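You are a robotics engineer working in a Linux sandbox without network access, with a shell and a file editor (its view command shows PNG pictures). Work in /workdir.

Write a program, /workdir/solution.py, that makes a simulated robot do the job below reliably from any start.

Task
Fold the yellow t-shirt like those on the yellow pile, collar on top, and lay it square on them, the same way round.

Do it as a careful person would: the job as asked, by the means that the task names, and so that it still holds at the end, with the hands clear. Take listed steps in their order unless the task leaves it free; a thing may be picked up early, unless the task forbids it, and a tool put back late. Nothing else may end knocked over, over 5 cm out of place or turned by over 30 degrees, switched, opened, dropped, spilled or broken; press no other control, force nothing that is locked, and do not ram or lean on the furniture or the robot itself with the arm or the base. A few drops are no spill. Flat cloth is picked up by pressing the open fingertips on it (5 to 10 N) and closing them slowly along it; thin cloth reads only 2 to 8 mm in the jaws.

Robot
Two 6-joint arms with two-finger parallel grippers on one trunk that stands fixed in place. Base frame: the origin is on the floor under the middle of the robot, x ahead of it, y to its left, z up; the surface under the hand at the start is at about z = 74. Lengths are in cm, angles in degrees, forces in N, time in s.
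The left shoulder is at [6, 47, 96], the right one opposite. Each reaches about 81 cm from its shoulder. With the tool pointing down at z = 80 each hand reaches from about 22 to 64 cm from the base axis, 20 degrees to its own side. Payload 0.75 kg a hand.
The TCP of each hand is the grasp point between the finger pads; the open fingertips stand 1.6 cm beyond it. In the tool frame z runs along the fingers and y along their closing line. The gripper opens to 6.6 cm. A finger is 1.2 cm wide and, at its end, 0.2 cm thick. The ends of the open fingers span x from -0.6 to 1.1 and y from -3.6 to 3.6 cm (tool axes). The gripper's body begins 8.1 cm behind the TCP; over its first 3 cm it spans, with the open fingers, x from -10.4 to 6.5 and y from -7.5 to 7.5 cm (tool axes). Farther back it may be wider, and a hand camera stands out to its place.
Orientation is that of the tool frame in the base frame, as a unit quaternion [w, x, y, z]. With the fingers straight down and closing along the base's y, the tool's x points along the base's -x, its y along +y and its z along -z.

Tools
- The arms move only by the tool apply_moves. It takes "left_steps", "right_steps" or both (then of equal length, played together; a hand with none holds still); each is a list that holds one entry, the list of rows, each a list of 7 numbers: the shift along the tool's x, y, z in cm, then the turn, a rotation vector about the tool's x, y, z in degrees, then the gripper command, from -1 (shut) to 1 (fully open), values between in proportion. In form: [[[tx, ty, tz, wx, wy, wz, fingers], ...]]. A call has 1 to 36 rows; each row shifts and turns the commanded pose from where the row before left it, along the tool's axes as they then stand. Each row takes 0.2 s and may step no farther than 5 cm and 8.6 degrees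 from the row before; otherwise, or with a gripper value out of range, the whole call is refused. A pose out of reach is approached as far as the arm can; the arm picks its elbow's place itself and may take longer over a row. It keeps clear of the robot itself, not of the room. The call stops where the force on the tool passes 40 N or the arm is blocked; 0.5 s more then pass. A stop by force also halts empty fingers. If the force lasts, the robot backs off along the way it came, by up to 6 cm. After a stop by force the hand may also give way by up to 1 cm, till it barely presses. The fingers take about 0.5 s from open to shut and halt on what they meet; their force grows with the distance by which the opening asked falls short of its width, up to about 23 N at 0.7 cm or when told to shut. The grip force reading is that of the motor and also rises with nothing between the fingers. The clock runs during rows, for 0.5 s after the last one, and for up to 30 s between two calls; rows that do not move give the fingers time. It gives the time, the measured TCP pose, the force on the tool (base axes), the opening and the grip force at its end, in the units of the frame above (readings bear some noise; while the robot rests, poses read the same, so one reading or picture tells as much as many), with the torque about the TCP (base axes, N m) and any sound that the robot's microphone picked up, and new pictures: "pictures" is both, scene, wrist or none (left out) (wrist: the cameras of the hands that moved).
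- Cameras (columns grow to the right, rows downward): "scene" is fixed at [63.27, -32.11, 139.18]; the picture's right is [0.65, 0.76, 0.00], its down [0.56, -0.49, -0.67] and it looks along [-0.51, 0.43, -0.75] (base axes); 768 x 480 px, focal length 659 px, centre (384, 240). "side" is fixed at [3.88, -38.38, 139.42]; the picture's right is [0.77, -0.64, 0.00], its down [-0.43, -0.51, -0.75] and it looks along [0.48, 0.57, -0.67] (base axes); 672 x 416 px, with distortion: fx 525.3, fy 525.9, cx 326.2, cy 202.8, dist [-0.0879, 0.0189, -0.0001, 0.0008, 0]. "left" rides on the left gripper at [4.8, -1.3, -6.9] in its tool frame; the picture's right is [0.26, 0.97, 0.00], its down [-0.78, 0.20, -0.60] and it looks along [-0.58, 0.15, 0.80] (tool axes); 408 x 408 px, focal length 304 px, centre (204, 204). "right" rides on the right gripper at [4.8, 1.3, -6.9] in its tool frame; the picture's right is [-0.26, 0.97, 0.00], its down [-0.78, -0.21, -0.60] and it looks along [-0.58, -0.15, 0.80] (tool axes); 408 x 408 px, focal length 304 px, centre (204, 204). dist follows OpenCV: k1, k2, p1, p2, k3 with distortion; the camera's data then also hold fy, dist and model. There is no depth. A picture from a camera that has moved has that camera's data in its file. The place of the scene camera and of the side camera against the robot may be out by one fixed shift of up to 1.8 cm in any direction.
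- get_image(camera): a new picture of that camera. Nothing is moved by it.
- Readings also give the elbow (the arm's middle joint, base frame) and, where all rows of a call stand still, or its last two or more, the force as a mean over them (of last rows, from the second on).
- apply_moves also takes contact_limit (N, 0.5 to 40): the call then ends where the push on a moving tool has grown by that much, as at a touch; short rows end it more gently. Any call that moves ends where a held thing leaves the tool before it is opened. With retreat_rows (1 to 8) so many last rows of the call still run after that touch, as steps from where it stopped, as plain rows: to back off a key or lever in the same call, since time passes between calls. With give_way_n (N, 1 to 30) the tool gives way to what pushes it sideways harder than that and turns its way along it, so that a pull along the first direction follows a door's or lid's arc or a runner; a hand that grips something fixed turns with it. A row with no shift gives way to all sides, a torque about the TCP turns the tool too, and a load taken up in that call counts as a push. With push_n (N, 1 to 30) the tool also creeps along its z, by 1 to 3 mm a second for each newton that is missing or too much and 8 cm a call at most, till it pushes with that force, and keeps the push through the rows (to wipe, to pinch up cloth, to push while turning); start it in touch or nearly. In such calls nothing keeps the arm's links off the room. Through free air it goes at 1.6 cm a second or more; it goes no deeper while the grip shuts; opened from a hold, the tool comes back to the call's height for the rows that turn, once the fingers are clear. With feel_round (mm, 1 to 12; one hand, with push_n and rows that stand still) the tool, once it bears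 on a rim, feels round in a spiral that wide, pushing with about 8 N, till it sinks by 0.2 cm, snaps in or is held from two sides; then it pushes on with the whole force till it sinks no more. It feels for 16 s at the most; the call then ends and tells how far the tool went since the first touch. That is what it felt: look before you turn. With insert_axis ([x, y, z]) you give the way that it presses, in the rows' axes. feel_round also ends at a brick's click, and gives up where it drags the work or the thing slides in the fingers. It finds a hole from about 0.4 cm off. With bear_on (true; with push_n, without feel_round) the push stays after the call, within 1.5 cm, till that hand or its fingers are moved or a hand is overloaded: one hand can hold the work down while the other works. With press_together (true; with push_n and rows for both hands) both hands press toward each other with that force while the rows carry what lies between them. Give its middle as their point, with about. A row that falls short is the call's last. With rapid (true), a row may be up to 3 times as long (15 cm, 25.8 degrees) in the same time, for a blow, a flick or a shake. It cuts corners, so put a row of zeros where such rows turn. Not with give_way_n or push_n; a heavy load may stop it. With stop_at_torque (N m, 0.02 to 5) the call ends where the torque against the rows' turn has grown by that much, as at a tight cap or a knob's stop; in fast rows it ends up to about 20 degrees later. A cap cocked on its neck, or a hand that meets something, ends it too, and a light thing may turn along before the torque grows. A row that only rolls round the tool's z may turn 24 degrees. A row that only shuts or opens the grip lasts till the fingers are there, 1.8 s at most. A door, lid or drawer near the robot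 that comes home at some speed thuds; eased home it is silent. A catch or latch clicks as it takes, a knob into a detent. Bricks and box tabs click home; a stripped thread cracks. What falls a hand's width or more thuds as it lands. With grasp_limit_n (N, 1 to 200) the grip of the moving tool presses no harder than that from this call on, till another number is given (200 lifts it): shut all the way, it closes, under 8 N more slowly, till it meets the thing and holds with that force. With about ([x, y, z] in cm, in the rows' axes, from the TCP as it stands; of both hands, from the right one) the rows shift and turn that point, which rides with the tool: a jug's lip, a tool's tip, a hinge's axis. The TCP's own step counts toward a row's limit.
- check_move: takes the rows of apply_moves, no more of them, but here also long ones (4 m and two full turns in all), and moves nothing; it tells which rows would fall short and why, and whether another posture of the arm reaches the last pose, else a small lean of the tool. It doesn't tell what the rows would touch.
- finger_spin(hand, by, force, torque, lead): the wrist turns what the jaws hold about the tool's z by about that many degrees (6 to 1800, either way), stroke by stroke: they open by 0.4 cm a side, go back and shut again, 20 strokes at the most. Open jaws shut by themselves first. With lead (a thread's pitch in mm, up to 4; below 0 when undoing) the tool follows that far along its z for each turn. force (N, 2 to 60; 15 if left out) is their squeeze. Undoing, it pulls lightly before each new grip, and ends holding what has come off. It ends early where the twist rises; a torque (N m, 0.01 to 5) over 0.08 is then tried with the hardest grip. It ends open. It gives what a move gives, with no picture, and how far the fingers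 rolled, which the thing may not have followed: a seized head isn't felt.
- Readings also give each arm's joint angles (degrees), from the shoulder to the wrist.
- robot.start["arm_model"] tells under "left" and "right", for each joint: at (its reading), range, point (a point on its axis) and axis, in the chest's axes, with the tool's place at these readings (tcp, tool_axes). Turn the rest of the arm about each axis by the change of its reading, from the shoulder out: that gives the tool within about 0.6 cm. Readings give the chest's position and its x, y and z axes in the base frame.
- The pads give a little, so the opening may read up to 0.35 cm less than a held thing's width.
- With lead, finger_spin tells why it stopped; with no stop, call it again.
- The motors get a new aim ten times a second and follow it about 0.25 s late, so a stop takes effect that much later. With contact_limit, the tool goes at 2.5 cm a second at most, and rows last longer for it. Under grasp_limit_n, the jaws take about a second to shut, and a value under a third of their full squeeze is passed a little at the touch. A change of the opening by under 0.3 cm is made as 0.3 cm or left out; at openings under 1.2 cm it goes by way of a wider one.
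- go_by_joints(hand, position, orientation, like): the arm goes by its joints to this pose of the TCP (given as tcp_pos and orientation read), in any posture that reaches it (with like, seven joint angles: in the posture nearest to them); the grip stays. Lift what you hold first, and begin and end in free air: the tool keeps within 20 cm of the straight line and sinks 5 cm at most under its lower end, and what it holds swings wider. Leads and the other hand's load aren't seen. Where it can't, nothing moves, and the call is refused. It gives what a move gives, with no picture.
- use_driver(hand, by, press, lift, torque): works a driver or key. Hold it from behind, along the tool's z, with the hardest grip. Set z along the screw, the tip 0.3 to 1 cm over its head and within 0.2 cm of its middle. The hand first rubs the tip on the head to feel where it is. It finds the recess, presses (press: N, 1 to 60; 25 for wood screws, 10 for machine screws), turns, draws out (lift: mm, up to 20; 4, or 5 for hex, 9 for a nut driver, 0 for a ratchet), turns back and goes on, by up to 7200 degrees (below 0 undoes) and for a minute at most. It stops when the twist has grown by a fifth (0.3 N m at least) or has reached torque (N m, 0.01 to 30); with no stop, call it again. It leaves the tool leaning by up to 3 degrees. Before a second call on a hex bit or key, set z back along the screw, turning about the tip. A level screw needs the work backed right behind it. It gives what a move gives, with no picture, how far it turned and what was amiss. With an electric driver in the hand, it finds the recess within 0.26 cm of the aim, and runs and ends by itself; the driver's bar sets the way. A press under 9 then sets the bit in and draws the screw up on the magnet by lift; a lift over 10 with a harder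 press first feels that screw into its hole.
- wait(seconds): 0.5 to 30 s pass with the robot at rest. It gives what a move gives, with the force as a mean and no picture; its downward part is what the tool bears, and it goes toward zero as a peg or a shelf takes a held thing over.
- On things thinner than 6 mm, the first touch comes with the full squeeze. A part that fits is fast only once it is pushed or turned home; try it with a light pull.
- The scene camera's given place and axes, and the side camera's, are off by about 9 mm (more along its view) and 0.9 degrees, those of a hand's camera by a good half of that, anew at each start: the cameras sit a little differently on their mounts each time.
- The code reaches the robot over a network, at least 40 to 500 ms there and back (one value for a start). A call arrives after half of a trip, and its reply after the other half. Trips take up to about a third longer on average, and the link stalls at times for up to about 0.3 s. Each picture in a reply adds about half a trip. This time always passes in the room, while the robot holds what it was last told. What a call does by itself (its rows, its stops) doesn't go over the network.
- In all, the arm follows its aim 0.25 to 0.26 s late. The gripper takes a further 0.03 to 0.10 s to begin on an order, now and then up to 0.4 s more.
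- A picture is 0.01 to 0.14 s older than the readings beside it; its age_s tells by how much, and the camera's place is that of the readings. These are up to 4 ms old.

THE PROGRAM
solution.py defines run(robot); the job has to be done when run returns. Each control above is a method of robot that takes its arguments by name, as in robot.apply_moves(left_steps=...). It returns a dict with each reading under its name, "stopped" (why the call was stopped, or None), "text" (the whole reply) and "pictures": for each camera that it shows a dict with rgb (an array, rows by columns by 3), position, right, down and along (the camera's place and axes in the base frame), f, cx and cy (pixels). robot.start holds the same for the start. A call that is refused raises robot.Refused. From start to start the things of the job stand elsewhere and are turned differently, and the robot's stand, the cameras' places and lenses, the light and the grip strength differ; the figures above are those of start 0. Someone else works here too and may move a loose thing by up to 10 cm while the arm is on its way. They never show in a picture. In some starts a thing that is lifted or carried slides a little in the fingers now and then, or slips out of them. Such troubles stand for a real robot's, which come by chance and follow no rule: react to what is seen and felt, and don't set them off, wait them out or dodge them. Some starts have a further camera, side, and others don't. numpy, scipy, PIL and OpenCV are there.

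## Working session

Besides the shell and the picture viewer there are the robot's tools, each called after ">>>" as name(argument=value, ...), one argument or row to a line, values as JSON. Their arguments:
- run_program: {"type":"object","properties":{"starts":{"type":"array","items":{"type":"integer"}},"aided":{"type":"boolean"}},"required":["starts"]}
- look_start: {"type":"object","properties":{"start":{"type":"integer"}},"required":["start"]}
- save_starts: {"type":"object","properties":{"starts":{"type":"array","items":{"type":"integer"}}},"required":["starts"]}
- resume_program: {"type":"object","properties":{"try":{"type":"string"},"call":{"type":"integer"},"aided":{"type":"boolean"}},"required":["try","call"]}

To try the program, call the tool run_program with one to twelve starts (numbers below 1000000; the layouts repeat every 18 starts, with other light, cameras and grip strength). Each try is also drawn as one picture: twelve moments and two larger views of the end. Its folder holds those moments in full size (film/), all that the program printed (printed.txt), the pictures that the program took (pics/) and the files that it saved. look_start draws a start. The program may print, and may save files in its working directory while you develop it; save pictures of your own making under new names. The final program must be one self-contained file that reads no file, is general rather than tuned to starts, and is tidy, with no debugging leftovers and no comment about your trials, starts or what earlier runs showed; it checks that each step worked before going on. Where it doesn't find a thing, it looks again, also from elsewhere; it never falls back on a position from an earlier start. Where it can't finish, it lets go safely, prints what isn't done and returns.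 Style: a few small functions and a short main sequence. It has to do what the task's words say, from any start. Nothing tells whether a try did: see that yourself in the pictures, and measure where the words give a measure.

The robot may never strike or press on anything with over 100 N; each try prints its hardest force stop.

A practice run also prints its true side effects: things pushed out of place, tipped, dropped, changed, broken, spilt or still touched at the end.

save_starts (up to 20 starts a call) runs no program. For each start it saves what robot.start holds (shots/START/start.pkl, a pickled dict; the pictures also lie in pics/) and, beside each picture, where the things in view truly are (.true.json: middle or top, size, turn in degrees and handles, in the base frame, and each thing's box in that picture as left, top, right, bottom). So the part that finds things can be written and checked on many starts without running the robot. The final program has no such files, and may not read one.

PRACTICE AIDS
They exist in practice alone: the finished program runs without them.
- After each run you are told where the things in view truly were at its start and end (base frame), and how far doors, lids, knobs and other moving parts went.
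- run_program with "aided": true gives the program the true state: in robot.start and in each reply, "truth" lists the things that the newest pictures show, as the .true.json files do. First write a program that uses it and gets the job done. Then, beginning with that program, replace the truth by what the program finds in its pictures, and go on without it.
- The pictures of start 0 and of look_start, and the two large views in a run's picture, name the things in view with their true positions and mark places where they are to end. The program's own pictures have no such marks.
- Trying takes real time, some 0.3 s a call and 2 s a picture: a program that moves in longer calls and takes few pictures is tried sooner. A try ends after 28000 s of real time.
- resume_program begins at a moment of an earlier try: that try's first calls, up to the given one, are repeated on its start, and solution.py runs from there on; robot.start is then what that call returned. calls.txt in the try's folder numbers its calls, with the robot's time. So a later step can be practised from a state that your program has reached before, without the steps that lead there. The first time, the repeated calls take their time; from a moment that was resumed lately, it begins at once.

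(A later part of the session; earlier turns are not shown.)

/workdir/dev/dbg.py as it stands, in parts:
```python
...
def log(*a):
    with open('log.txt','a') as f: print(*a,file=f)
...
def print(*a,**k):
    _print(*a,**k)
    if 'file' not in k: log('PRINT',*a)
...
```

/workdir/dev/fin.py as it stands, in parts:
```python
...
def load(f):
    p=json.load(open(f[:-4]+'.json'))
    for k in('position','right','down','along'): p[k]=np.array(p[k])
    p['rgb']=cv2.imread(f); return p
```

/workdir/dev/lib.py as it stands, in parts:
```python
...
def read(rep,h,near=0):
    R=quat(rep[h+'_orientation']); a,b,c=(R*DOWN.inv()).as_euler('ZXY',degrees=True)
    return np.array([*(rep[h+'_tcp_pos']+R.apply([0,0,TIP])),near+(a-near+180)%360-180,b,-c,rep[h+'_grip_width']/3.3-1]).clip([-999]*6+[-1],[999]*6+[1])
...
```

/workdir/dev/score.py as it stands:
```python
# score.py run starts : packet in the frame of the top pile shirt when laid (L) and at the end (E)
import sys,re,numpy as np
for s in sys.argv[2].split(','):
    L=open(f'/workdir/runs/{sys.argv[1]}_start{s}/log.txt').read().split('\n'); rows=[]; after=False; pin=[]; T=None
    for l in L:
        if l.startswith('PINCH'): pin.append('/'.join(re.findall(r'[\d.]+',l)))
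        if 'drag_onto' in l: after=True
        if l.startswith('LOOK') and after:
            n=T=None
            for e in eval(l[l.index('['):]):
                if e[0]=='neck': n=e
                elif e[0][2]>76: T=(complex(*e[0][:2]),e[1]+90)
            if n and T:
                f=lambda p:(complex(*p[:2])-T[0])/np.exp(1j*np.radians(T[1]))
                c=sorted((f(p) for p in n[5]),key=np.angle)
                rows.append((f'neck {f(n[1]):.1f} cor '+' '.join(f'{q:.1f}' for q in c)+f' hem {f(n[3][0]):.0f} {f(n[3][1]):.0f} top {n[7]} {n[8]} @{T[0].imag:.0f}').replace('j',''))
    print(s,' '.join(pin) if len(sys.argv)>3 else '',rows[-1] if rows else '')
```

```bash
cd /workdir; sed -n 340,620p dev/main.py
```

```text
    def misfit(errors, seen, soft):
        gaps = across(errors, fields)[seen] / soft
        return np.r_[0.5 * gaps / np.hypot(1, gaps / 3), errors / np.tile([0.5, 0.5, 0.5, 3, 3, 3], len(views))]

    errors = np.zeros(6 * len(views))
    for soft in (20, 10, 10, 5, 2, 1, 1):
        seen = across(errors, [view.hidden for view in views]) == 0
        errors = least_squares(misfit, errors, args=(seen, soft), max_nfev=20).x
    return np.percentile(abs(across(errors, fields)[seen]), 80)


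class Shape:
    """A patch of yellow cloth as seen from above: its cells, and the points of its edge that are in plain sight."""

    def __init__(self, outline, seen):
        self.mask = filled(GRID.shape, [outline])
        self.cells = GRID[self.mask]
        columns, rows = outline[:, 0].T
        self.edge = GRID[rows, columns][~grow(~seen, 2)[rows, columns]]
        self.area, self.middle = len(self.cells) * CELL ** 2, self.cells.mean()
        self.field = distance_field(self.mask) * CELL

    def outside(self, at):
        return on_grid(self.field, at) + CELL / 2

    def breadth(self, direction):
        return np.ptp(np.percentile((self.cells / direction).imag, (0.3, 99.7)))


def from_above(views, heights):
    """The cells that are yellow in every view that shows them, at each of these heights, and those shown at all."""
    yellow, seen = np.ones(GRID.shape, bool), np.zeros(GRID.shape, bool)
    for view in views:
        for z in heights:
            pixel = view.pixel(GRID, z)
            shown = sample(view.hidden, pixel) == 0
            yellow &= ~shown | (sample(view.yellow, pixel) > 0.5)
            seen |= shown
    return yellow & seen, seen


def shapes(views, heights):
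    yellow, seen = from_above(views, heights)
    return [Shape(outline, seen) for outline in contours(grow(~grow(~yellow, 2), 2), 120 / CELL ** 2)]


class Frame:
    """A place and a direction on the table, or arrays of them."""

    def __init__(self, origin, direction):
        self.origin, self.direction = origin, direction

    def __getitem__(self, index):
        return Frame(*(a[index] for a in np.broadcast_arrays(self.origin, self.direction)))

    def near(self, other, distance, degrees):
        return abs(self.origin - other.origin) < distance and abs(angle(self.direction / other.direction)) < degrees

    def world(self, local):
        return self.origin + self.direction * local

    def local(self, world):
        return (world - self.origin) / self.direction

    def fitted(self, points, outside, keep=lambda local: slice(None)):
        """The frame nearby in which the kept points lie on the edge of a model."""
        frame = self
        for soft in (3, 1, 0.4):
            local = frame.local(points)[keep(frame.local(points))]
            pivot = local.mean()

            def moved(x):
                return Frame(frame.world(pivot + x[0] + 1j * x[1] - pivot * unit(x[2])), frame.direction * unit(x[2]))

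            frame = moved(least_squares(lambda x: outside(moved(x).local(frame.world(local))), np.zeros(3),
                                        loss="cauchy", f_scale=soft, max_nfev=30).x)
        local = frame.local(points)
        frame.misfit = np.percentile(abs(outside(local[keep(local)])), 80)
        return frame


class Pattern:
    """The flat shirt in its own frame: from the middle of the neck, real toward the hem."""

    def __init__(self, shape):
        def lopsided(x):
            axis = Frame(shape.middle + 1j * unit(x[0]) * x[1], unit(x[0]))
            return shape.outside(axis.world(axis.local(shape.edge).conj()))

        turn = min(range(0, 180, 3), key=lambda a: abs(lopsided((a, 0))).mean())
        turn, shift = least_squares(lopsided, (turn, 0.1), diff_step=1e-3, loss="cauchy", f_scale=0.5).x
        axis = Frame(shape.middle + 1j * unit(turn) * shift, unit(turn))
        local = axis.local(shape.cells)
        if local.real[abs(local.imag).argmax()] > 0:
            axis, local = Frame(axis.origin, -axis.direction), -local
        top = local.real[abs(local.imag) < 1].min()
        self.shape, self.frame = shape, Frame(axis.world(top), axis.direction)
        self.length = local.real[abs(local.imag) < 5].max() - top
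        self.shoulder = local.real[abs(abs(local.imag) - PILE_WIDTH / 2) < 0.5].min() - top
        self.half_span = abs(local.imag).max()

    def outside(self, local):
        return np.minimum(*(self.shape.outside(self.frame.world(p)) for p in (local, local.conj())))

    def locate(self, shape):
        """The frame of the flat shirt."""
        frames = [Frame(shape.middle - self.frame.local(self.shape.middle) * d, d) for d in unit(np.arange(0, 360, 5))]
        rough = min(frames, key=lambda frame: abs(self.outside(frame.local(shape.edge))).mean())
        return rough.fitted(shape.edge, self.outside)

    def locate_by_half(self, shape, frame):
        """The frame of the shirt, found by the half that still lies flat."""
        local = frame.local(shape.cells)
        rough = Frame(frame.world(local.real.max() - self.length + 1j * (local.imag.max() - self.half_span)), frame.direction)
        return rough.fitted(shape.edge, self.outside, lambda local: local.imag > -5)


class Strip:
    """The shirt with its sides folded under: a frame on its middle line at the neck, real toward the hem."""

    def __init__(self, cells, toward=-1, part=(4, 40)):
        (x, y), size, turn = cv2.minAreaRect(np.c_[cells.real, cells.imag].astype(np.float32))
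        direction = unit(turn + 90 * np.argmax(size))
        self.frame = Frame(x + 1j * y, direction * np.copysign(1, (direction / toward).real))
        for _ in range(2):
            local = self.frame.local(cells)
            along = local.real[abs(local.imag) < 1.5]
            self.length = np.ptp(along)
            stations = np.arange(part[0], min(part[1], self.length - 2))
            if len(stations) < 5:
                raise Trouble("the shirt has crumpled")
            sides = np.array([np.percentile(local.imag[abs(local.real - along.min() - u) < 0.5], (0, 100)) for u in stations])
            slope, offset = theilslopes(sides.mean(1), stations, method="joint")[:2]
            self.frame = Frame(self.frame.world(along.min() + 1j * offset), self.frame.direction * unit(angle(1 + 1j * slope)))
            self.width = np.median(np.ptp(sides, axis=1))

    def across(self, u):
        """The frame at this distance from the neck, real toward the neck."""
        return Frame(self.frame.world(u), -self.frame.direction)


def match_pile(views, guess, top, sweep=45):
    """The frame near a guess in which a box of the pile's size is yellow inside and not outside, and how well."""
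    yellow, seen = from_above(views, [TABLE + 1, top - 0.3])
    image = cv2.GaussianBlur(np.where(seen, yellow - 0.5, 0), (0, 0), 1.25 / CELL)
    normal, along = np.repeat([1, 1j, -1, -1j], 9), np.tile(np.linspace(-0.85, 0.85, 9), 4)
    edge = normal * (1 + 1j * along)
    edge = (edge.real * (PILE_LENGTH - 0.7) + 1j * edge.imag * (PILE_WIDTH - 1.2)) / 2  # its rim is rounded
    x, y, turn = (a.reshape(-1, 1) for a in np.meshgrid(*[np.linspace(-1, 1, 15)] * 3))
    for reach, sweep in ((12, sweep), (3, 15), (1, 4)):
        frames = Frame(guess.origin + reach * (x + 1j * y), guess.direction * unit(sweep * turn))
        scores = (on_grid(image, frames.world(edge - 1.5 * normal)) - on_grid(image, frames.world(edge + 1.5 * normal))).mean(1)
        guess = frames[scores.argmax(), 0]
    return guess, scores.max()


def toward_collar(view, pile):
    """The pile's frame with real toward the collar, which is the end away from the print."""
    local = np.arange(-9, 9.1, 0.2)[:, None] + 1j * np.arange(-6, 6.1, 0.2)
    pixel = view.pixel(pile.world(local), PILE_TOP)
    shown = sample(view.hidden, pixel) == 0
    hue = sample(view.hue, pixel)[shown]
    printed = np.average(local.real[shown], weights=(hue - np.median(hue)) ** 2 + 1e-9)
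    return Frame(pile.origin, -pile.direction if printed > 1.5 else pile.direction)


class Eyes:
    """Looks through the hands' cameras from fixed poses, where their errors stay the same."""

    def __init__(self, arms):
        self.arms = arms
        self.errors = {name: np.zeros(6) for name in LOOK}

    def views(self, names, swing=0, grips=(1,)):
        """Views from the named poses, swung about the shoulders. Shut fingers hide another part than open ones."""
        hands = {name: "left" if name == "left" else "right" for name in names}
        spots = {}
        for name, hand in hands.items():
            x, y, z, yaw, tilt, lean, _ = LOOK[name]
            spots[hand] = pose(SHOULDER[hand] + (x + 1j * y - SHOULDER[hand]) * unit(swing), z, yaw + swing, tilt, lean)
        self.arms.rise(spots)
        views = []
        for grip in grips:
            self.arms.go({hand: [change(p, grip=grip)] for hand, p in spots.items()}, hold=3, pictures="wrist")
            views += [View(self.arms.reply["pictures"][hand], swung(self.errors[name], swing)) for name, hand in hands.items()]
        return views

    def search(self, thing, names, swing=0, grips=(1,)):
        """Views from the usual place and then, as long as more are asked for, from beside it."""
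        for attempt in tries(f"{thing} is not to be seen"):
            yield self.views(names, swing + (0, 10, -10)[attempt], grips)

    def first_look(self):
        """Calibrate the cameras and the wrists on the flat shirt, and take its pattern."""
        for attempt in tries("no flat yellow shirt is to be seen"):
            swing = (0, 10, -10)[attempt]
            views = self.views(["pile"], swing) + self.views(HANDS, swing)
            if calibrate(views) < 4 and (found := shapes(views[1:], [TABLE + 0.3])):
                break
        self.errors = {name: swung(view.error, -swing) for name, view in zip(("pile", *HANDS), views)}
        for hand in HANDS:
            axes = wrist_axes(hand, np.array(LOOK[hand], float))
            self.arms.wrist_offsets[hand] = np.linalg.solve(axes.T, self.errors[hand][3:])
        return Pattern(max(found, key=lambda shape: shape.area))

    def cloth(self, grips=(1,)):
        for views in self.search("the shirt", HANDS, grips=grips):
            if found := [shape for shape in shapes(views, [TABLE + 0.6]) if abs(shape.middle.imag) < 25]:
                return max(found, key=lambda shape: shape.area)

    def first_pile(self):
        for views in self.search("the pile", ["pile"], -10):
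            for shape in sorted(shapes(views, [TABLE + 1, PILE_TOP - 0.3]), key=lambda shape: -shape.area):
                pile, score = match_pile(views, Frame(shape.middle, 1), PILE_TOP, 90)
                if score > 0.4 and pile.origin.imag < -20:
                    return toward_collar(views[0], pile)

    def pile(self, guess, top, grips=(1,)):
        """The pile's frame, and the views that show it."""
        swing = np.clip(angle(guess.origin - SHOULDER["right"]) - 18, -18, 0)
        names, swing = (HANDS, 0) if guess.origin.imag > -27 else (["pile"], swing)
        for views in self.search("the pile", names, swing, grips):
            pile, score = match_pile(views, guess, top)
            if score > 0.3:
                return pile, views


# ---------------------------------------------------------------- handling the shirt

def slide(arms, ways, z):
    """Press the fingertips on the cloth and slide it along the hands' ways."""
    ways = {hand: [change(p, z=z) for p in way] for hand, way in ways.items()}
    arms.hover({hand: change(way[0], z=max(z + 0.6, TABLE + 0.5)) for hand, way in ways.items()})
    arms.follow({hand: way[:1] for hand, way in ways.items()}, step=0.8, hold=1)
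    arms.follow({hand: way[1:] for hand, way in ways.items()}, step=2.5, hold=1)
    arms.rise(z=TABLE + 6)


def turn_cloth(arms, shirt, goal, spots, z):
    """Slide the cloth by two of its own points from one frame to another, keeping it taut between them."""
    middle, turn = np.mean(spots), angle(goal.direction / shirt.direction)
    shift = goal.world(middle) - shirt.world(middle)
    frames = [Frame(shirt.world(middle) + shift * t, shirt.direction * unit(turn * t)) for t in np.linspace(0, 1, 13)]
    spread = 1 + np.minimum(1, np.linspace(0, 3, 13)) * PULL / abs(spots[0] - middle)
    tracks = [np.array([f.world((spot - middle) * k) for f, k in zip(frames, spread)]) for spot in spots]
    ways = {}
    for hand, track in zip(HANDS, sorted(tracks, key=lambda track: -track.imag.mean())):
        outward = track - SHOULDER[hand]
        far = abs(outward).argmax()
        twist = turn * (np.arange(13) - far) / 12
        yaw = easy_yaw(hand, angle(outward[far]) + twist[6]) - twist[6]
        for share in (1, 0.8, 0.6, 0.4, 0.2):
            ways[hand] = [within_reach(hand, pose(at, TABLE + 0.5, yaw + share * a, grip=2 * share - 1))
                          for at, a in zip(track, twist)]
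            if max(stretch(hand, p) for p in ways[hand]) < REACH + 0.8:
                break
    slide(arms, ways, z)


PULL, SLIDE_Z, STRIP_Z, SHOVE_Z, SPREAD = 0.35, TABLE - 0.3, TABLE - 0.05, TABLE + 0.3, 1.0
SPOTS, STRIP_SPOTS, HALF, TAPER, TURNED_X, NECK_X, SHOVE_U = (5.5 + 8j, 37 - 8.5j), (10 + 0.5j, 36 - 1j), {-1: 6.9, 1: 9.9}, 0.4, 69, 80.5, 19.5
LEANS = {-1: -10, 1: 28}
FOLD = [(2, 5, 10), (14, 18.5, 32), (14, 18.5, 32), (11, 16, 32), (4, 8, 30), (0.5, 4, 24), (-1.5, 1.3, 14)]
DOCK_X, RIDE, LEAN_OUT, BACK_LEAN, PUSH_STEP, SAG = 31.5, 2, 6, 9, 1.5, 0.6
TUCK_OPENING, INSET, TENSION, HALF_LEANS, HALF_PRESS, LEAST = 0.3, 1.4, 0.3, (22, 23), 9, 0.15
TUCK, TUCK_END, DRAG_H, DRAG_OPENING, SPLAY, MIDDLE, END, BIAS = 9.5, -0.5, 11, 0, 20, 20, -9.2, 0.5
SNAP = {}


def fold_side(arms, pattern, shirt, side):
    """Lift the shirt along a fold line till its side hangs free, and lay it down with the side beneath."""
    outward, along = 1j * side * shirt.direction, shirt.direction
    spots = {}
    for hand, u, v in (("left", pattern.shoulder + 3.5, HALF[side]), ("right", pattern.length - 2, HALF[side] - TAPER)):
        spots[hand] = pose(shirt.world(u + 1j * side * v), TABLE + 0.3, angle(along * SIDE[hand]), lean=LEANS[side], grip=0)

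    def ways(points):
        def crest(hand, inward, height, tilt, grip=-1):
            return change(spots[hand], -inward * outward - 0.5 * SIDE[hand] * along, z=TABLE + height,
                          tilt=-side * SIDE[hand] * tilt, grip=grip)
        return {hand: [crest(hand, *point) for point in points] for hand in HANDS}
```

```bash
cd /workdir; cat dev/dry2.py
```

```text
# motion-only dry run: fake eyes, noisy pushes
import sys,os,importlib.util,numpy as np,time
sys.path.insert(0,'/workdir/dev'); from fake import Fake; import ortho as O
sp=importlib.util.spec_from_file_location('s','/workdir/solution.py'); m=importlib.util.module_from_spec(sp); sp.loader.exec_module(m)
os.chdir('/workdir'); T={s:[t for t in O.truth(s) if 'neck' in t][0] for s in range(18)}; os.chdir('/tmp'); os.system('rm -f log.txt')
F=m.Frame; rng=np.random.default_rng(0)
def rect(F,l,w): return m.Shape(m.contours((abs(F.local(m.GRID).real)<l/2)&(abs(F.local(m.GRID).imag)<w/2),10)[0],np.ones(m.GRID.shape,bool))
m.Arms.width=lambda s,h:.5
class W: pass
class Eyes:
    def __init__(s,A): s.A=A
    def look(s): s.A.rise(); s.A.go({h:[np.array(m.LOOK[h],float)] for h in m.HANDS})
    def first_look(s):
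        s.look(); p=W(); p.frame=F(W.N,m.unit(3)); p.length=43.5; p.shoulder=.6; p.half_span=25; W.k=0; W.laid=0
        W.y=W.N.imag+1; W.y+=np.clip(1-W.y,-4.5,4.5)
        p.locate=lambda *a:F(44.5+1j*(W.y+21.7),m.unit(-88)); p.locate_by_half=lambda *a:F(41+1j*(W.y+21.7),m.unit(-88))
        for h in m.HANDS: s.A.wrist_offsets[h]=rng.uniform(-1,1,3)*[7,3,3]
        return p
    def cloth(s,grips=0):
        s.look(); W.k+=1
        W.S=rect(*{3:(F(43+1j*W.y,1j),43,18),4:(F(m.TURNED_X-21+0j,1),42,18),5:(F(m.NECK_X-22+0j,1),42,18),6:(F(m.NECK_X-18.5+0j,1),33,18)}.get(W.k,(F(45+0j,1j),44,18))); return W.S
    def first_pile(s): s.look(); return W.P
    def pile(s,guess,top,grips=0): s.look(); W.laid=top>m.PILE_TOP; return W.P,None
m.Eyes=Eyes; m.shapes=lambda *a:[rect(W.P,22,18) if W.laid else W.S]
pp=m.push_pile
def push(A,p,lean):
    pp(A,p,lean); L=abs(p.chord); W.P=F(p.end.origin+(rng.normal()+1j*rng.normal())*(.3+.02*L)-.35j*p.chord.imag*p.at(.5)[2],p.end.direction*m.unit(rng.normal()*(1+.08*L)))
    m.log('==>',f'{W.P.origin:.0f}/{m.angle(W.P.direction):.0f}(c{p.cost(lambda p:0):.0f})'.replace('+0j','').replace('j',''))
m.push_pile=push
base=dict(m.__dict__)
for s in map(int,sys.argv[1:]):
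    m.__dict__.update(base); m.__dict__.update(m.VARIANTS.get(s,{})); s%=18
    W.N=T[s]['neck'][0]+1j*T[s]['neck'][1]; x,y,a=m.PILES[s]; W.P=F(x+1j*y,m.unit(a+90)); m.log('==',s,x,y,a+90); t=time.time()
    try: m._run(Fake(s))
    except m.Trouble as e: m.log('LIMIT trouble',e)
    m.log('==>','%.0fs'%(time.time()-t))
os.system("grep -E 'LIMIT|==|PRINT' log.txt | cut -c1-150 | tr '\\n' '|' | sed 's/|==>/ /g; s/|==/\\n==/g; s/|LIMIT/\\nLIMIT/g; s/|PRINT/\\nPRINT/g'")
```

```bash
cd /workdir; python3 dev/pick.py 021 0,1,2,3,4,6,7,9,11,13 tuck,laid 2030; python3 dev/score.py 021 0,1,2,3,4,6,7,9,11,13,16 x; ls runs/021_start4 runs/021_start4/film | head -80 | tr '\n' ' '
```

```text
0 0.59/0.59 0.31/0.31 0.59/0.74 0.7/0.7 neck 9.9-1.9 cor -10.8-10.0 8.9-10.7 9.6+7.6 -10.8+8.4 hem 5+2 9-8 top 81.9 0.29 @-46
1 0.3/0.64 0.32/0.2 0.2 0.18 0.62/0.22 0.24 0.62/0.62 0.28/0.22 neck 10.1+0.4 cor -10.4-8.3 7.7-9.9 9.1+9.4 -9.2+8.7 hem 2+2 4-4 top 82.4 0.27 @-41
2 0.33/0.33 0.47/0.44 0.57/0.74 0.51/0.72 0.22/0.49 neck 11.9-1.8 cor -9.3-7.6 10.9-9.6 9.9+10.8 -9.1+8.7 hem 1+5 7-3 top 83.2 0.27 @-45
3 0.33/0.33 0.31/0.33 0.68/0.7 0.46/0.37 0.31/0.2 neck 9.5-2.8 cor -10.8-8.6 8.3-11.4 8.2+9.6 -11.0+7.7 hem 6+1 7-2 top 82.4 0.28 @-45
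4 0.31/0.34 0.29/0.31 0.65/0.48 0.29/0.31 neck 10.3-0.5 cor -9.6-8.8 8.3-11.1 8.0+11.8 -10.7+9.1 hem -1+4 6-6 top 83.1 0.3 @-14
6 0.35/0.57 0.31/0.29 0.36/0.76 2.91/3.02 1.09/0.69 0.78/0.36 0.41/0.34 0.22/0.34 0.22/0.34 neck 9.6-1.1 cor -10.7-9.4 8.0-11.9 8.5+9.9 -9.3+8.4 hem 6-1 6-10 top 82.5 0.29 @-12
7 0.32/0.57 0.3/0.28 0.69/0.69 0.76/1.15 0.35/0.55 0.25/0.44 neck 10.6+0.3 cor -9.4-9.8 8.7-10.4 9.0+11.2 -9.4+9.8 hem 7+4 6-3 top 82.1 0.3 @-46
9 0.3/0.33 0.33/0.24 0.63/0.39 0.27/0.18 neck 9.7-0.0 cor -9.8-8.8 10.3-7.9 9.3+9.2 -9.8+8.9 hem 5+2 10-3 top 82.5 0.27 @-42
11 0.33/0.2 0.2 0.28 0.3/0.0 1.27 0.0 0.0 3.65 2.77 1.65 0.0 0.35/0.25 0.65/0.62 0.3/0.57 neck 10.3-0.8 cor -10.0-8.4 8.7-10.2 8.6+10.8 -9.6+8.8 hem 10+3 11-3 top 82.7 0.28 @-31
13 0.3/0.22 0.33 0.18/0.3 0.3 0.0/0.63 0.33/0.74 0.22/0.18 0.22/0.18 neck 10.0-0.6 cor -11.3-7.6 8.5-10.0 8.5+10.0 -10.8+8.7 hem 8+1 7-4 top 82.4 0.28 @-38
16 0.3/0.3 0.3/0.17 3.7 2.7 0.05 0.23 1.9 0.2 0.2/0.35 0.2 0.28 0.7/0.65 0.6/0.33 0.4/0.42 neck 9.2-3.4 cor -9.6-8.8 11.9-8.9 6.8+9.8 -11.1+7.7 hem 2+3 12-8 top 82.7 0.27 @-48
runs/021_start4: L01.png L02.png L03.png L04.png L05.png L06.png L07.png L08.png L09.png L10.png L11.png L12.png L13.png L14.png L15.png L16.png L17.png L18.png L19.png L20.png calls.txt film film.png log.txt pics printed.txt solution.py  runs/021_start4/film: 00_0s.png 01_25s.png 02_49s.png 03_76s.png 04_96s.png 05_115s.png 06_138s.png 07_171s.png 08_210s.png 09_248s.png 10_288s.png 11_344s.png 
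```

View /tmp/a.png

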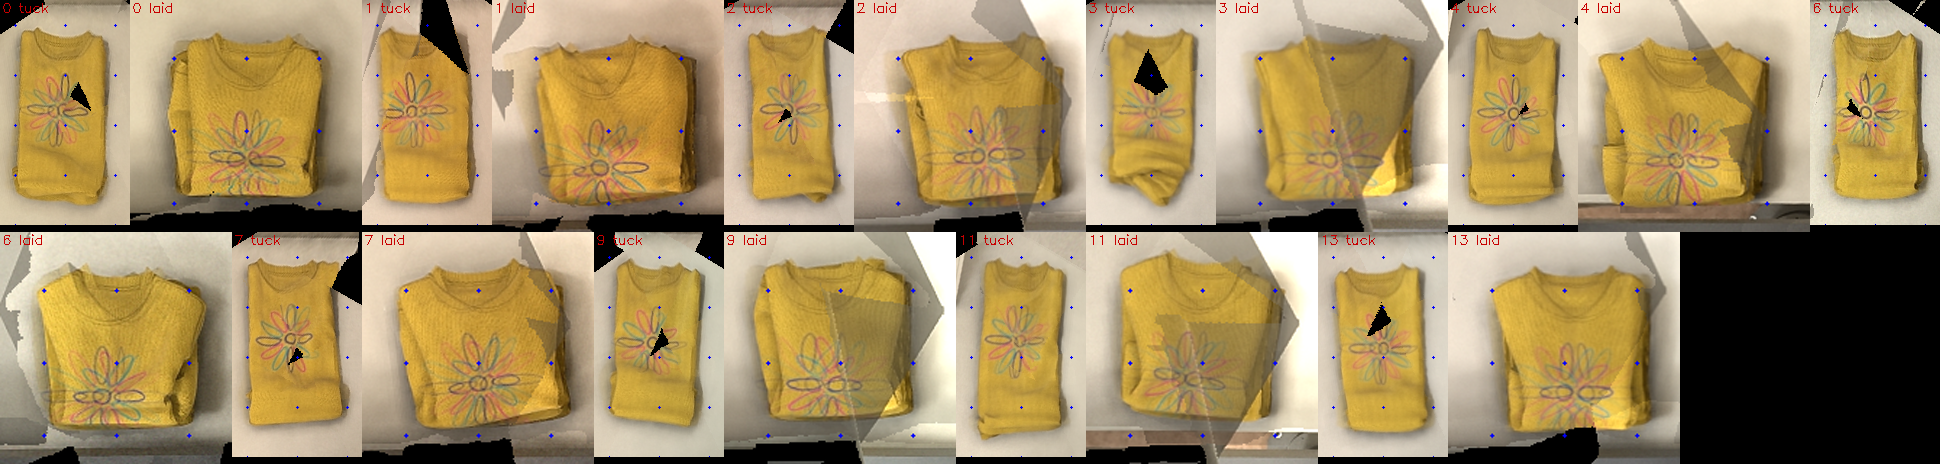

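View /workdir/runs/021_start9/film.png

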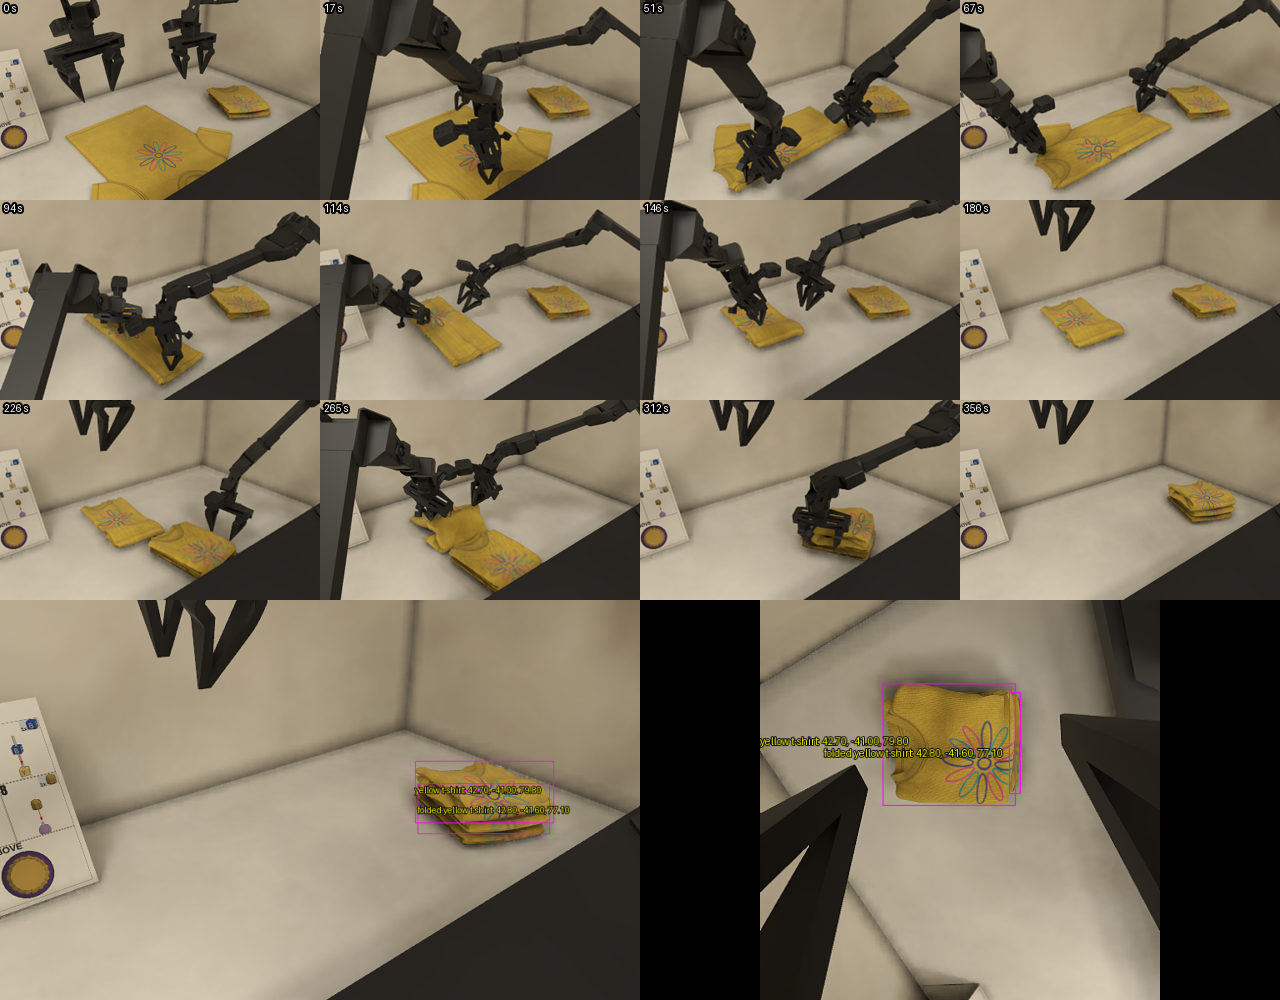

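```bash
cd /workdir; python3 - <<'E'
import re,numpy as np
for s in (0,1,2,3,4,6,7,9,11,13):
    L=open(f'runs/021_start{s}/log.txt').read().split('\n'); out=[]
    for l in L:
        if l.startswith('LOOK') and any(k in l[:70] for k in('fold_sides','collar_away','make_room','tuck_hem','lay_on')):
            for e in eval(l[l.index('['):]):
                if e[0]=='neck':
                    n=complex(*e[1][:2]); c=sorted((complex(*p[:2]) for p in e[3]),key=lambda p:abs(p-n)); out.append(l.split()[4].split('/')[0][:5]+' %.1f'%abs(c[0]-c[1]))
        if l.startswith('SNAP'):
            for e in eval(l[l.index('['):]):
                if len(e[0])==3:
                    n=complex(*e[0][:2]); c=sorted((complex(*p[:2]) for p in e[1]),key=lambda p:abs(p-n)); out.append('S %.1f'%abs(c[0]-c[1]))
    print(s,' '.join(out))
E
grep -m3 SNAP runs/021_start4/log.txt | cut -c1-400; grep LOOK runs/021_start4/log.txt | tail -1 | cut -c1-700; ls runs/021_start4/pics | tr '\n' ' ' | cut -c1-1500
```

```text
0 fold_ 18.4 fold_ 0.9 turn_ 0.8 make_ 0.8 tuck_ 0.8 lay_o 0.8 S 0.6 S 10.3 S 10.3 lay_o 10.5
1 fold_ 19.4 fold_ 18.9 fold_ 3.4 turn_ 3.2 make_ 3.3 tuck_ 3.4 lay_o 3.4 S 3.9 S 1.4 S 4.4 lay_o 4.4
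2 fold_ 17.2 fold_ 2.6 turn_ 2.2 make_ 2.3 tuck_ 2.3 lay_o 2.3 S 1.6 S 9.0 S 9.4 lay_o 9.4
3 fold_ 18.0 fold_ 3.5 turn_ 3.5 make_ 3.4 tuck_ 3.5 tuck_ 3.2 lay_o 3.2 S 1.3 S 4.0 S 3.6 lay_o 3.6
4 fold_ 17.5 fold_ 2.5 turn_ 2.4 make_ 2.5 tuck_ 2.4 lay_o 2.4 S 2.6 S 9.2 S 9.2 lay_o 9.1 lay_o 9.1
6 fold_ 18.8 fold_ 2.7 turn_ 3.2 make_ 3.1 tuck_ 3.1 lay_o 3.1 S 3.1 S 1.9 S 1.7 lay_o 1.7
7 fold_ 18.4 fold_ 3.6 turn_ 3.5 make_ 3.6 tuck_ 3.6 lay_o 3.6 S 3.6 S 3.7 S 7.4 lay_o 7.4
9 fold_ 19.4 fold_ 2.9 turn_ 3.1 make_ 3.0 tuck_ 3.0 lay_o 3.0 S 2.9 S 7.6 S 7.8 lay_o 7.6
11 fold_ 17.2 fold_ 16.2 fold_ 2.6 turn_ 2.5 make_ 2.5 tuck_ 2.5 lay_o 2.5 S 1.8 S 6.1 S 5.9 lay_o 5.9
13 fold_ 17.6 fold_ 2.1 turn_ 2.0 make_ 2.1 tuck_ 2.0 tuck_ 2.0 lay_o 2.0 S 1.8 S 5.9 S 5.9 lay_o 5.9
SNAP 92 [([66.7, -1.0, 74.2], [[52.0, 2.8, 75.4], [51.7, -5.3, 74.2], [57.9, 4.3, 75.4], [59.5, 6.3, 76.6]]), ([30.7, 1.1], -90.0), ([32.5, 0.2], -91.0)]
SNAP 93 [([43.4, 1.5, 75.8], [[33.0, 6.4, 81.1], [40.2, -4.2, 79.6], [38.5, 4.8, 78.6], [38.0, 10.7, 82.0]]), ([30.7, 1.1], -90.0), ([32.5, 0.2], -91.0)]
SNAP 94 [([40.8, 1.1, 78.4], [[29.7, 6.5, 80.0], [36.1, -4.7, 80.3], [35.6, 4.5, 79.4], [33.5, 10.5, 82.0]]), ([30.7, 1.1], -90.0), ([32.5, 0.2], -91.0)]
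LOOK 20 call 129 put_pile_back/slide/pile [('neck', [65.3, -56.7, 78.3], 'own', [[56.2, -48.5, 80.0], [59.0, -60.6, 79.9], [61.4, -51.9, 78.7], [61.3, -46.2, 82.2]], 'cor', [[67.1, -44.1, 80.0], [49.0, -40.3, 79.1], [43.7, -57.5, 80.3], [59.8, -65.9, 78.6]], 'top', 83.0, 0.3)]
000_left.json 000_left.png 000_right.json 000_right.png 000_scene.json 000_scene.png 000_side.json 000_side.png 002_right.json 002_right.png 005_left.json 005_left.png 005_right.json 005_right.png 014_left.json 014_left.png 014_right.json 014_right.png 025_left.json 025_left.png 025_right.json 025_right.png 036_left.json 036_left.png 036_right.json 036_right.png 046_left.json 046_left.png 046_right.json 046_right.png 048_left.json 048_left.png 048_right.json 048_right.png 057_left.json 057_left.png 057_right.json 057_right.png 058_left.json 058_left.png 058_right.json 058_right.png 071_left.json 071_left.png 071_right.json 071_right.png 072_left.json 072_left.png 072_right.json 072_right.png 075_right.json 075_right.png 083_right.json 083_right.png 093_right.json 093_right.png 101_left.json 101_left.png 101_right.json 101_right.png 110_left.json 110_left.png 110_right.json 110_right.png 112_left.json 112_left.png 112_right.json 112_right.png 113_left.json 113_left.png 113_right.json 113_right.png 119_left.json 119_left.png 119_right.json 119_right.png 119_scene.json 119_scene.png 120_left.json 120_left.png 120_right.json 120_right.png 120_scene.json 120_scene.png 121_left.json 121_left.png 121_right.json 121_right.png 121_scene.json 121_scene.png 124_left.json 124_left.png 124_right.json 124_right.png 125_left.json 125_left.png 125_right.json 125_right.png 127_left.json 127_left.png 127_right.json 127_right.png 128_left.json 128_left.png 128_right.json 128_right.png 136_left.
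```

```bash
cd /workdir; python3 - <<'E'
import re,glob,json,cv2,numpy as np
rows=[]
for s in (4,6,7,0):
    d=f'runs/021_start{s}/pics'; ims=[]
    for f in sorted(glob.glob(d+'/*_scene.png'))[1:4]:
        J=json.load(open(f[:-3]+'json')); im=cv2.imread(f)
        c=np.array(J['position']); p=np.array([42,0,82])-c
        u=J['cx']+J['f']*p@J['right']/(p@J['along']); v=J['cy']+J['f']*p@J['down']/(p@J['along']); k=J['f']/(p@J['along']); z=11/k
        ims.append(cv2.warpAffine(im,np.array([[z,0,300-z*u],[0,z,200-z*v]]),(600,400),flags=cv2.INTER_CUBIC))
    rows.append(np.hstack(ims))
cv2.imwrite('/tmp/a.png',np.vstack(rows))
E
```

```text
(no output)
```

View /tmp/a.png

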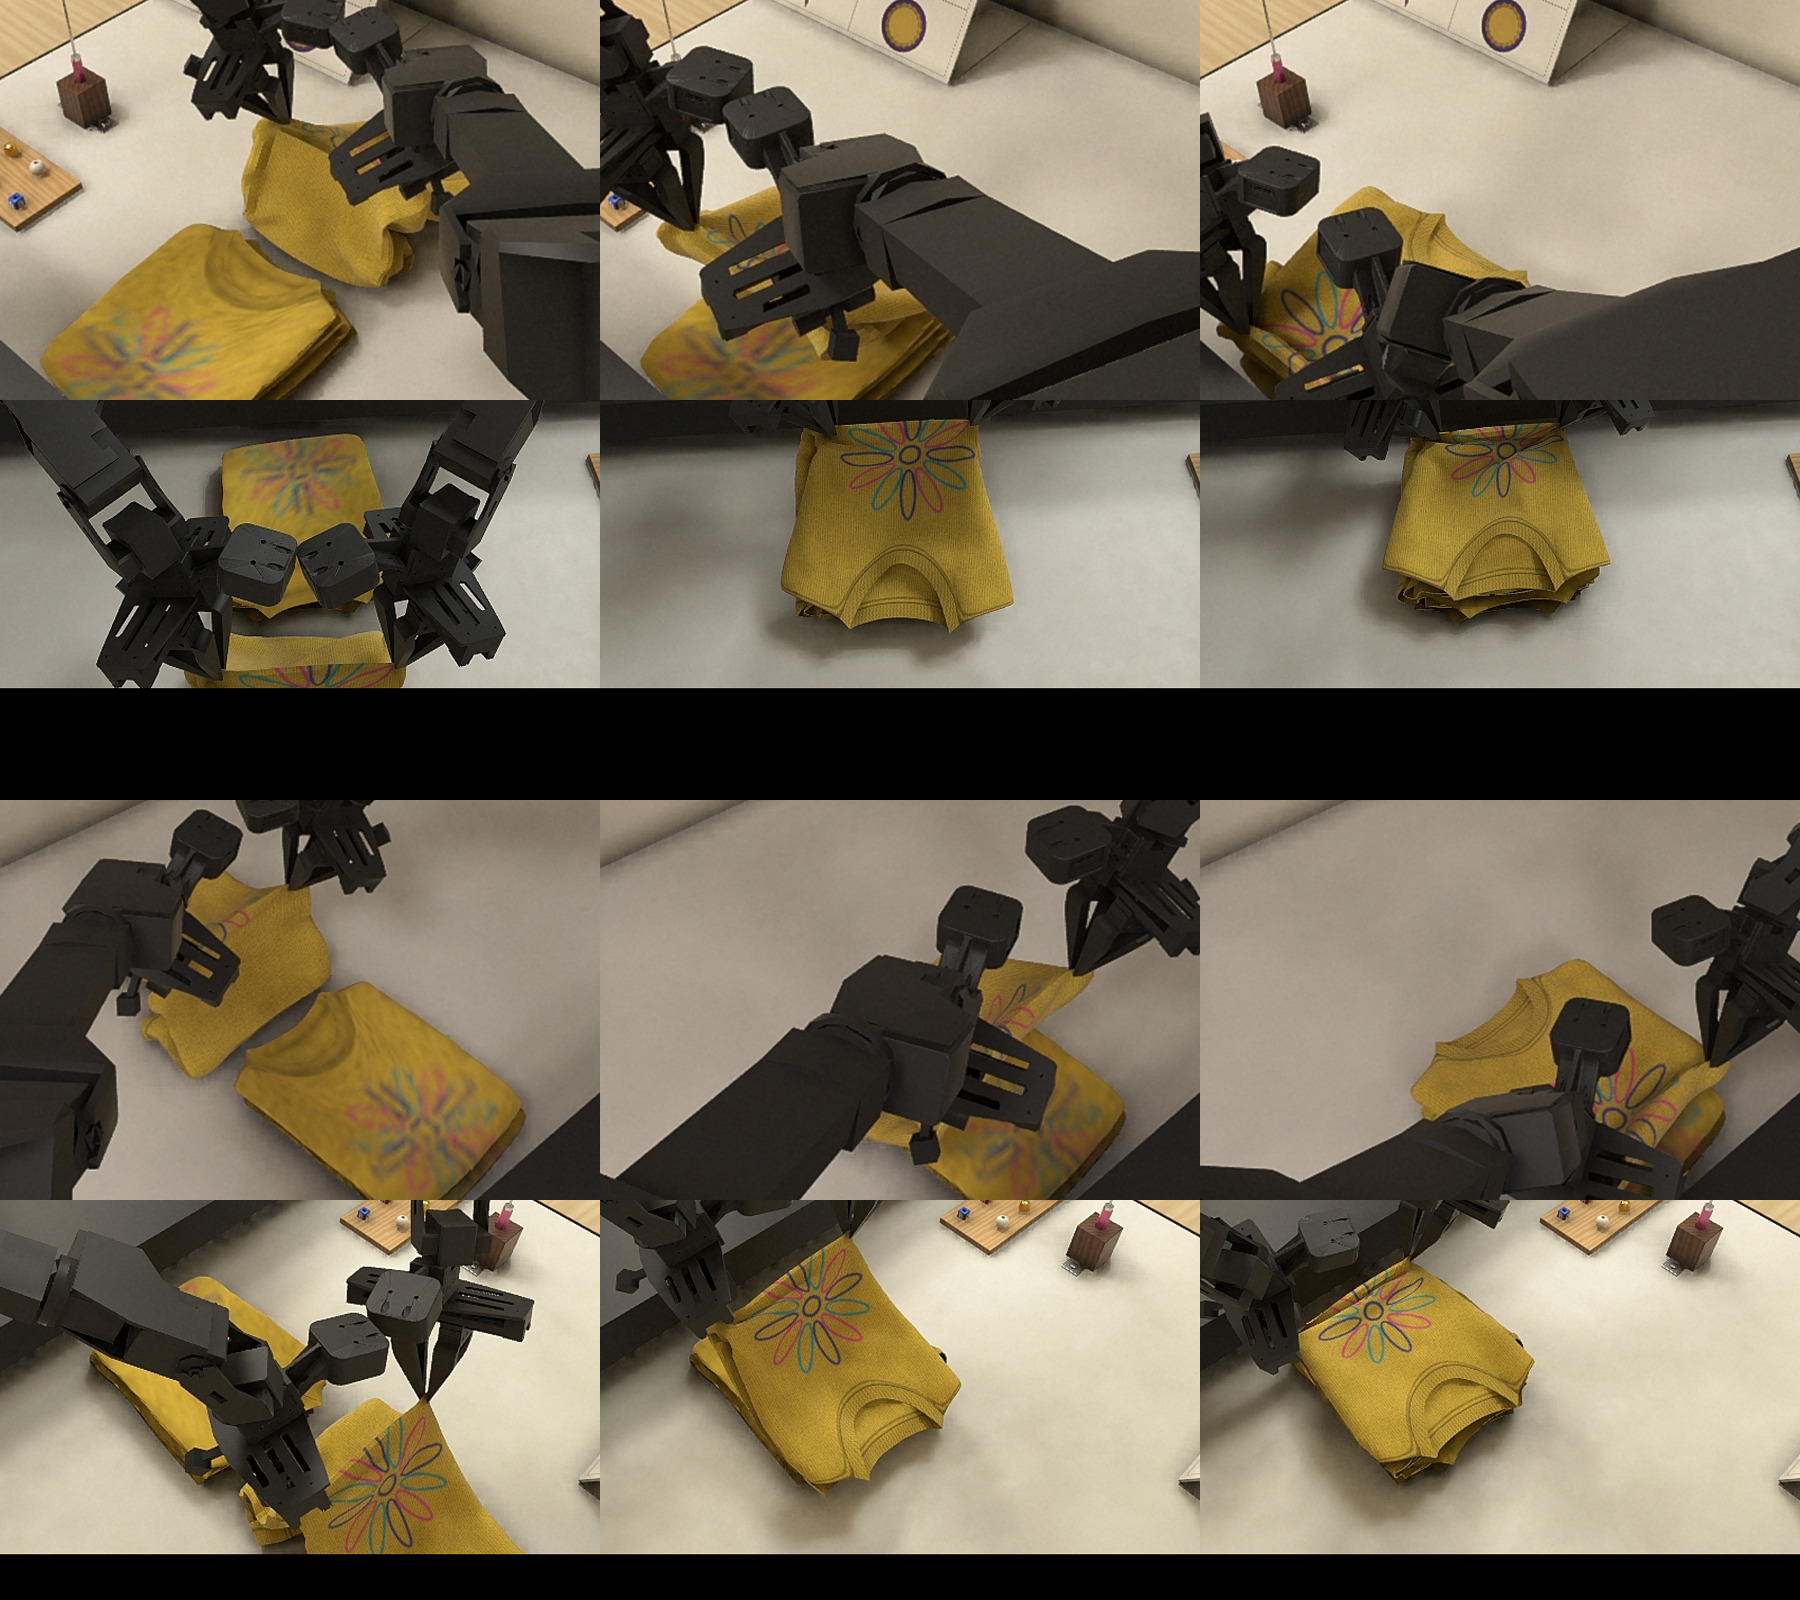

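```bash
cd /workdir; cat > dev/widths.py <<'E'
# widths.py run starts: per stage, half widths left/right of the neck line at the shoulder corners, and at the other end
import re,sys,numpy as np
for s in sys.argv[2].split(','):
    L=open(f'runs/{sys.argv[1]}_start{s}/log.txt').read().split('\n'); out={}; after=False
    for l in L:
        after|='drag_onto' in l
        if l.startswith('LOOK'):
            k=[k for k in('fold_sides','make_room','tuck_hem','lay_on','square','put_pile') if k in l[:70]]
            if not k or (k[0]=='lay_on' and not after): continue
            for e in eval(l[l.index('['):]):
                if e[0]=='neck':
                    n=complex(*e[1][:2]); c=sorted((complex(*p[:2]) for p in e[5]),key=lambda p:abs(p-n)); d=(c[0]+c[1]-c[2]-c[3]); d/=abs(d)
                    q=[((p-n)/d).imag for p in c]; out[k[0][:4]]='%.1f/%.1f(%.1f)'%(max(q[:2]),-min(q[:2]),abs(q[2]-q[3]))
    print(s,'  '.join(k+' '+v for k,v in out.items()))
E
python3 dev/widths.py 021 0,1,2,3,4,6,7,9,11,13,16
```

```text
0 fold 8.7/8.8(18.4)  make 8.7/8.9(18.8)  tuck 8.6/8.6(17.1)  lay_ 9.5/8.8(18.4)  put_ 9.5/8.9(18.4)
1 fold 7.6/8.3(16.6)  make 7.7/8.4(17.3)  tuck 7.6/8.2(15.9)  lay_ 9.6/10.3(17.5)  put_ 9.0/10.3(17.0)
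2 fold 8.0/7.4(16.6)  make 8.5/7.9(17.1)  tuck 8.1/7.7(16.0)  lay_ 12.8/7.9(16.6)  put_ 12.6/7.8(16.3)
3 fold 8.5/8.0(15.8)  make 8.5/8.1(16.2)  tuck 9.1/8.0(11.5)  lay_ 13.3/8.8(16.6)  put_ 12.4/8.6(16.3)
4 fold 7.8/8.7(15.9)  make 7.9/8.8(17.1)  tuck 7.7/8.6(16.7)  lay_ 12.6/10.3(18.9)  put_ 12.5/10.5(18.0)
6 fold 7.6/8.5(16.3)  make 7.8/9.2(17.2)  tuck 7.7/9.0(16.1)  lay_ 10.9/11.1(17.8)  put_ 11.0/10.4(17.8)
7 fold 8.1/9.1(18.4)  make 8.1/9.1(19.1)  tuck 8.0/9.1(19.1)  lay_ 11.1/10.5(19.7)  put_ 11.0/10.6(19.6)
9 fold 7.8/9.7(16.2)  make 7.8/9.8(17.6)  tuck 7.8/9.6(16.9)  lay_ 9.1/8.2(17.7)  put_ 9.2/7.9(17.7)
11 fold 7.7/8.6(16.8)  make 7.6/8.7(18.0)  tuck 7.5/8.6(16.5)  lay_ 11.6/9.4(17.5)  put_ 11.5/9.5(17.3)
13 fold 8.1/8.9(16.7)  make 7.7/9.0(17.4)  tuck 8.4/8.9(16.4)  lay_ 11.5/9.5(16.5)  put_ 10.5/9.4(16.2)
16 fold 10.8/3.1(17.9)  make 11.5/3.2(18.1)  tuck 11.4/3.0(19.2)  lay_ 13.9/6.3(16.7)  put_ 13.3/5.7(16.6)
```

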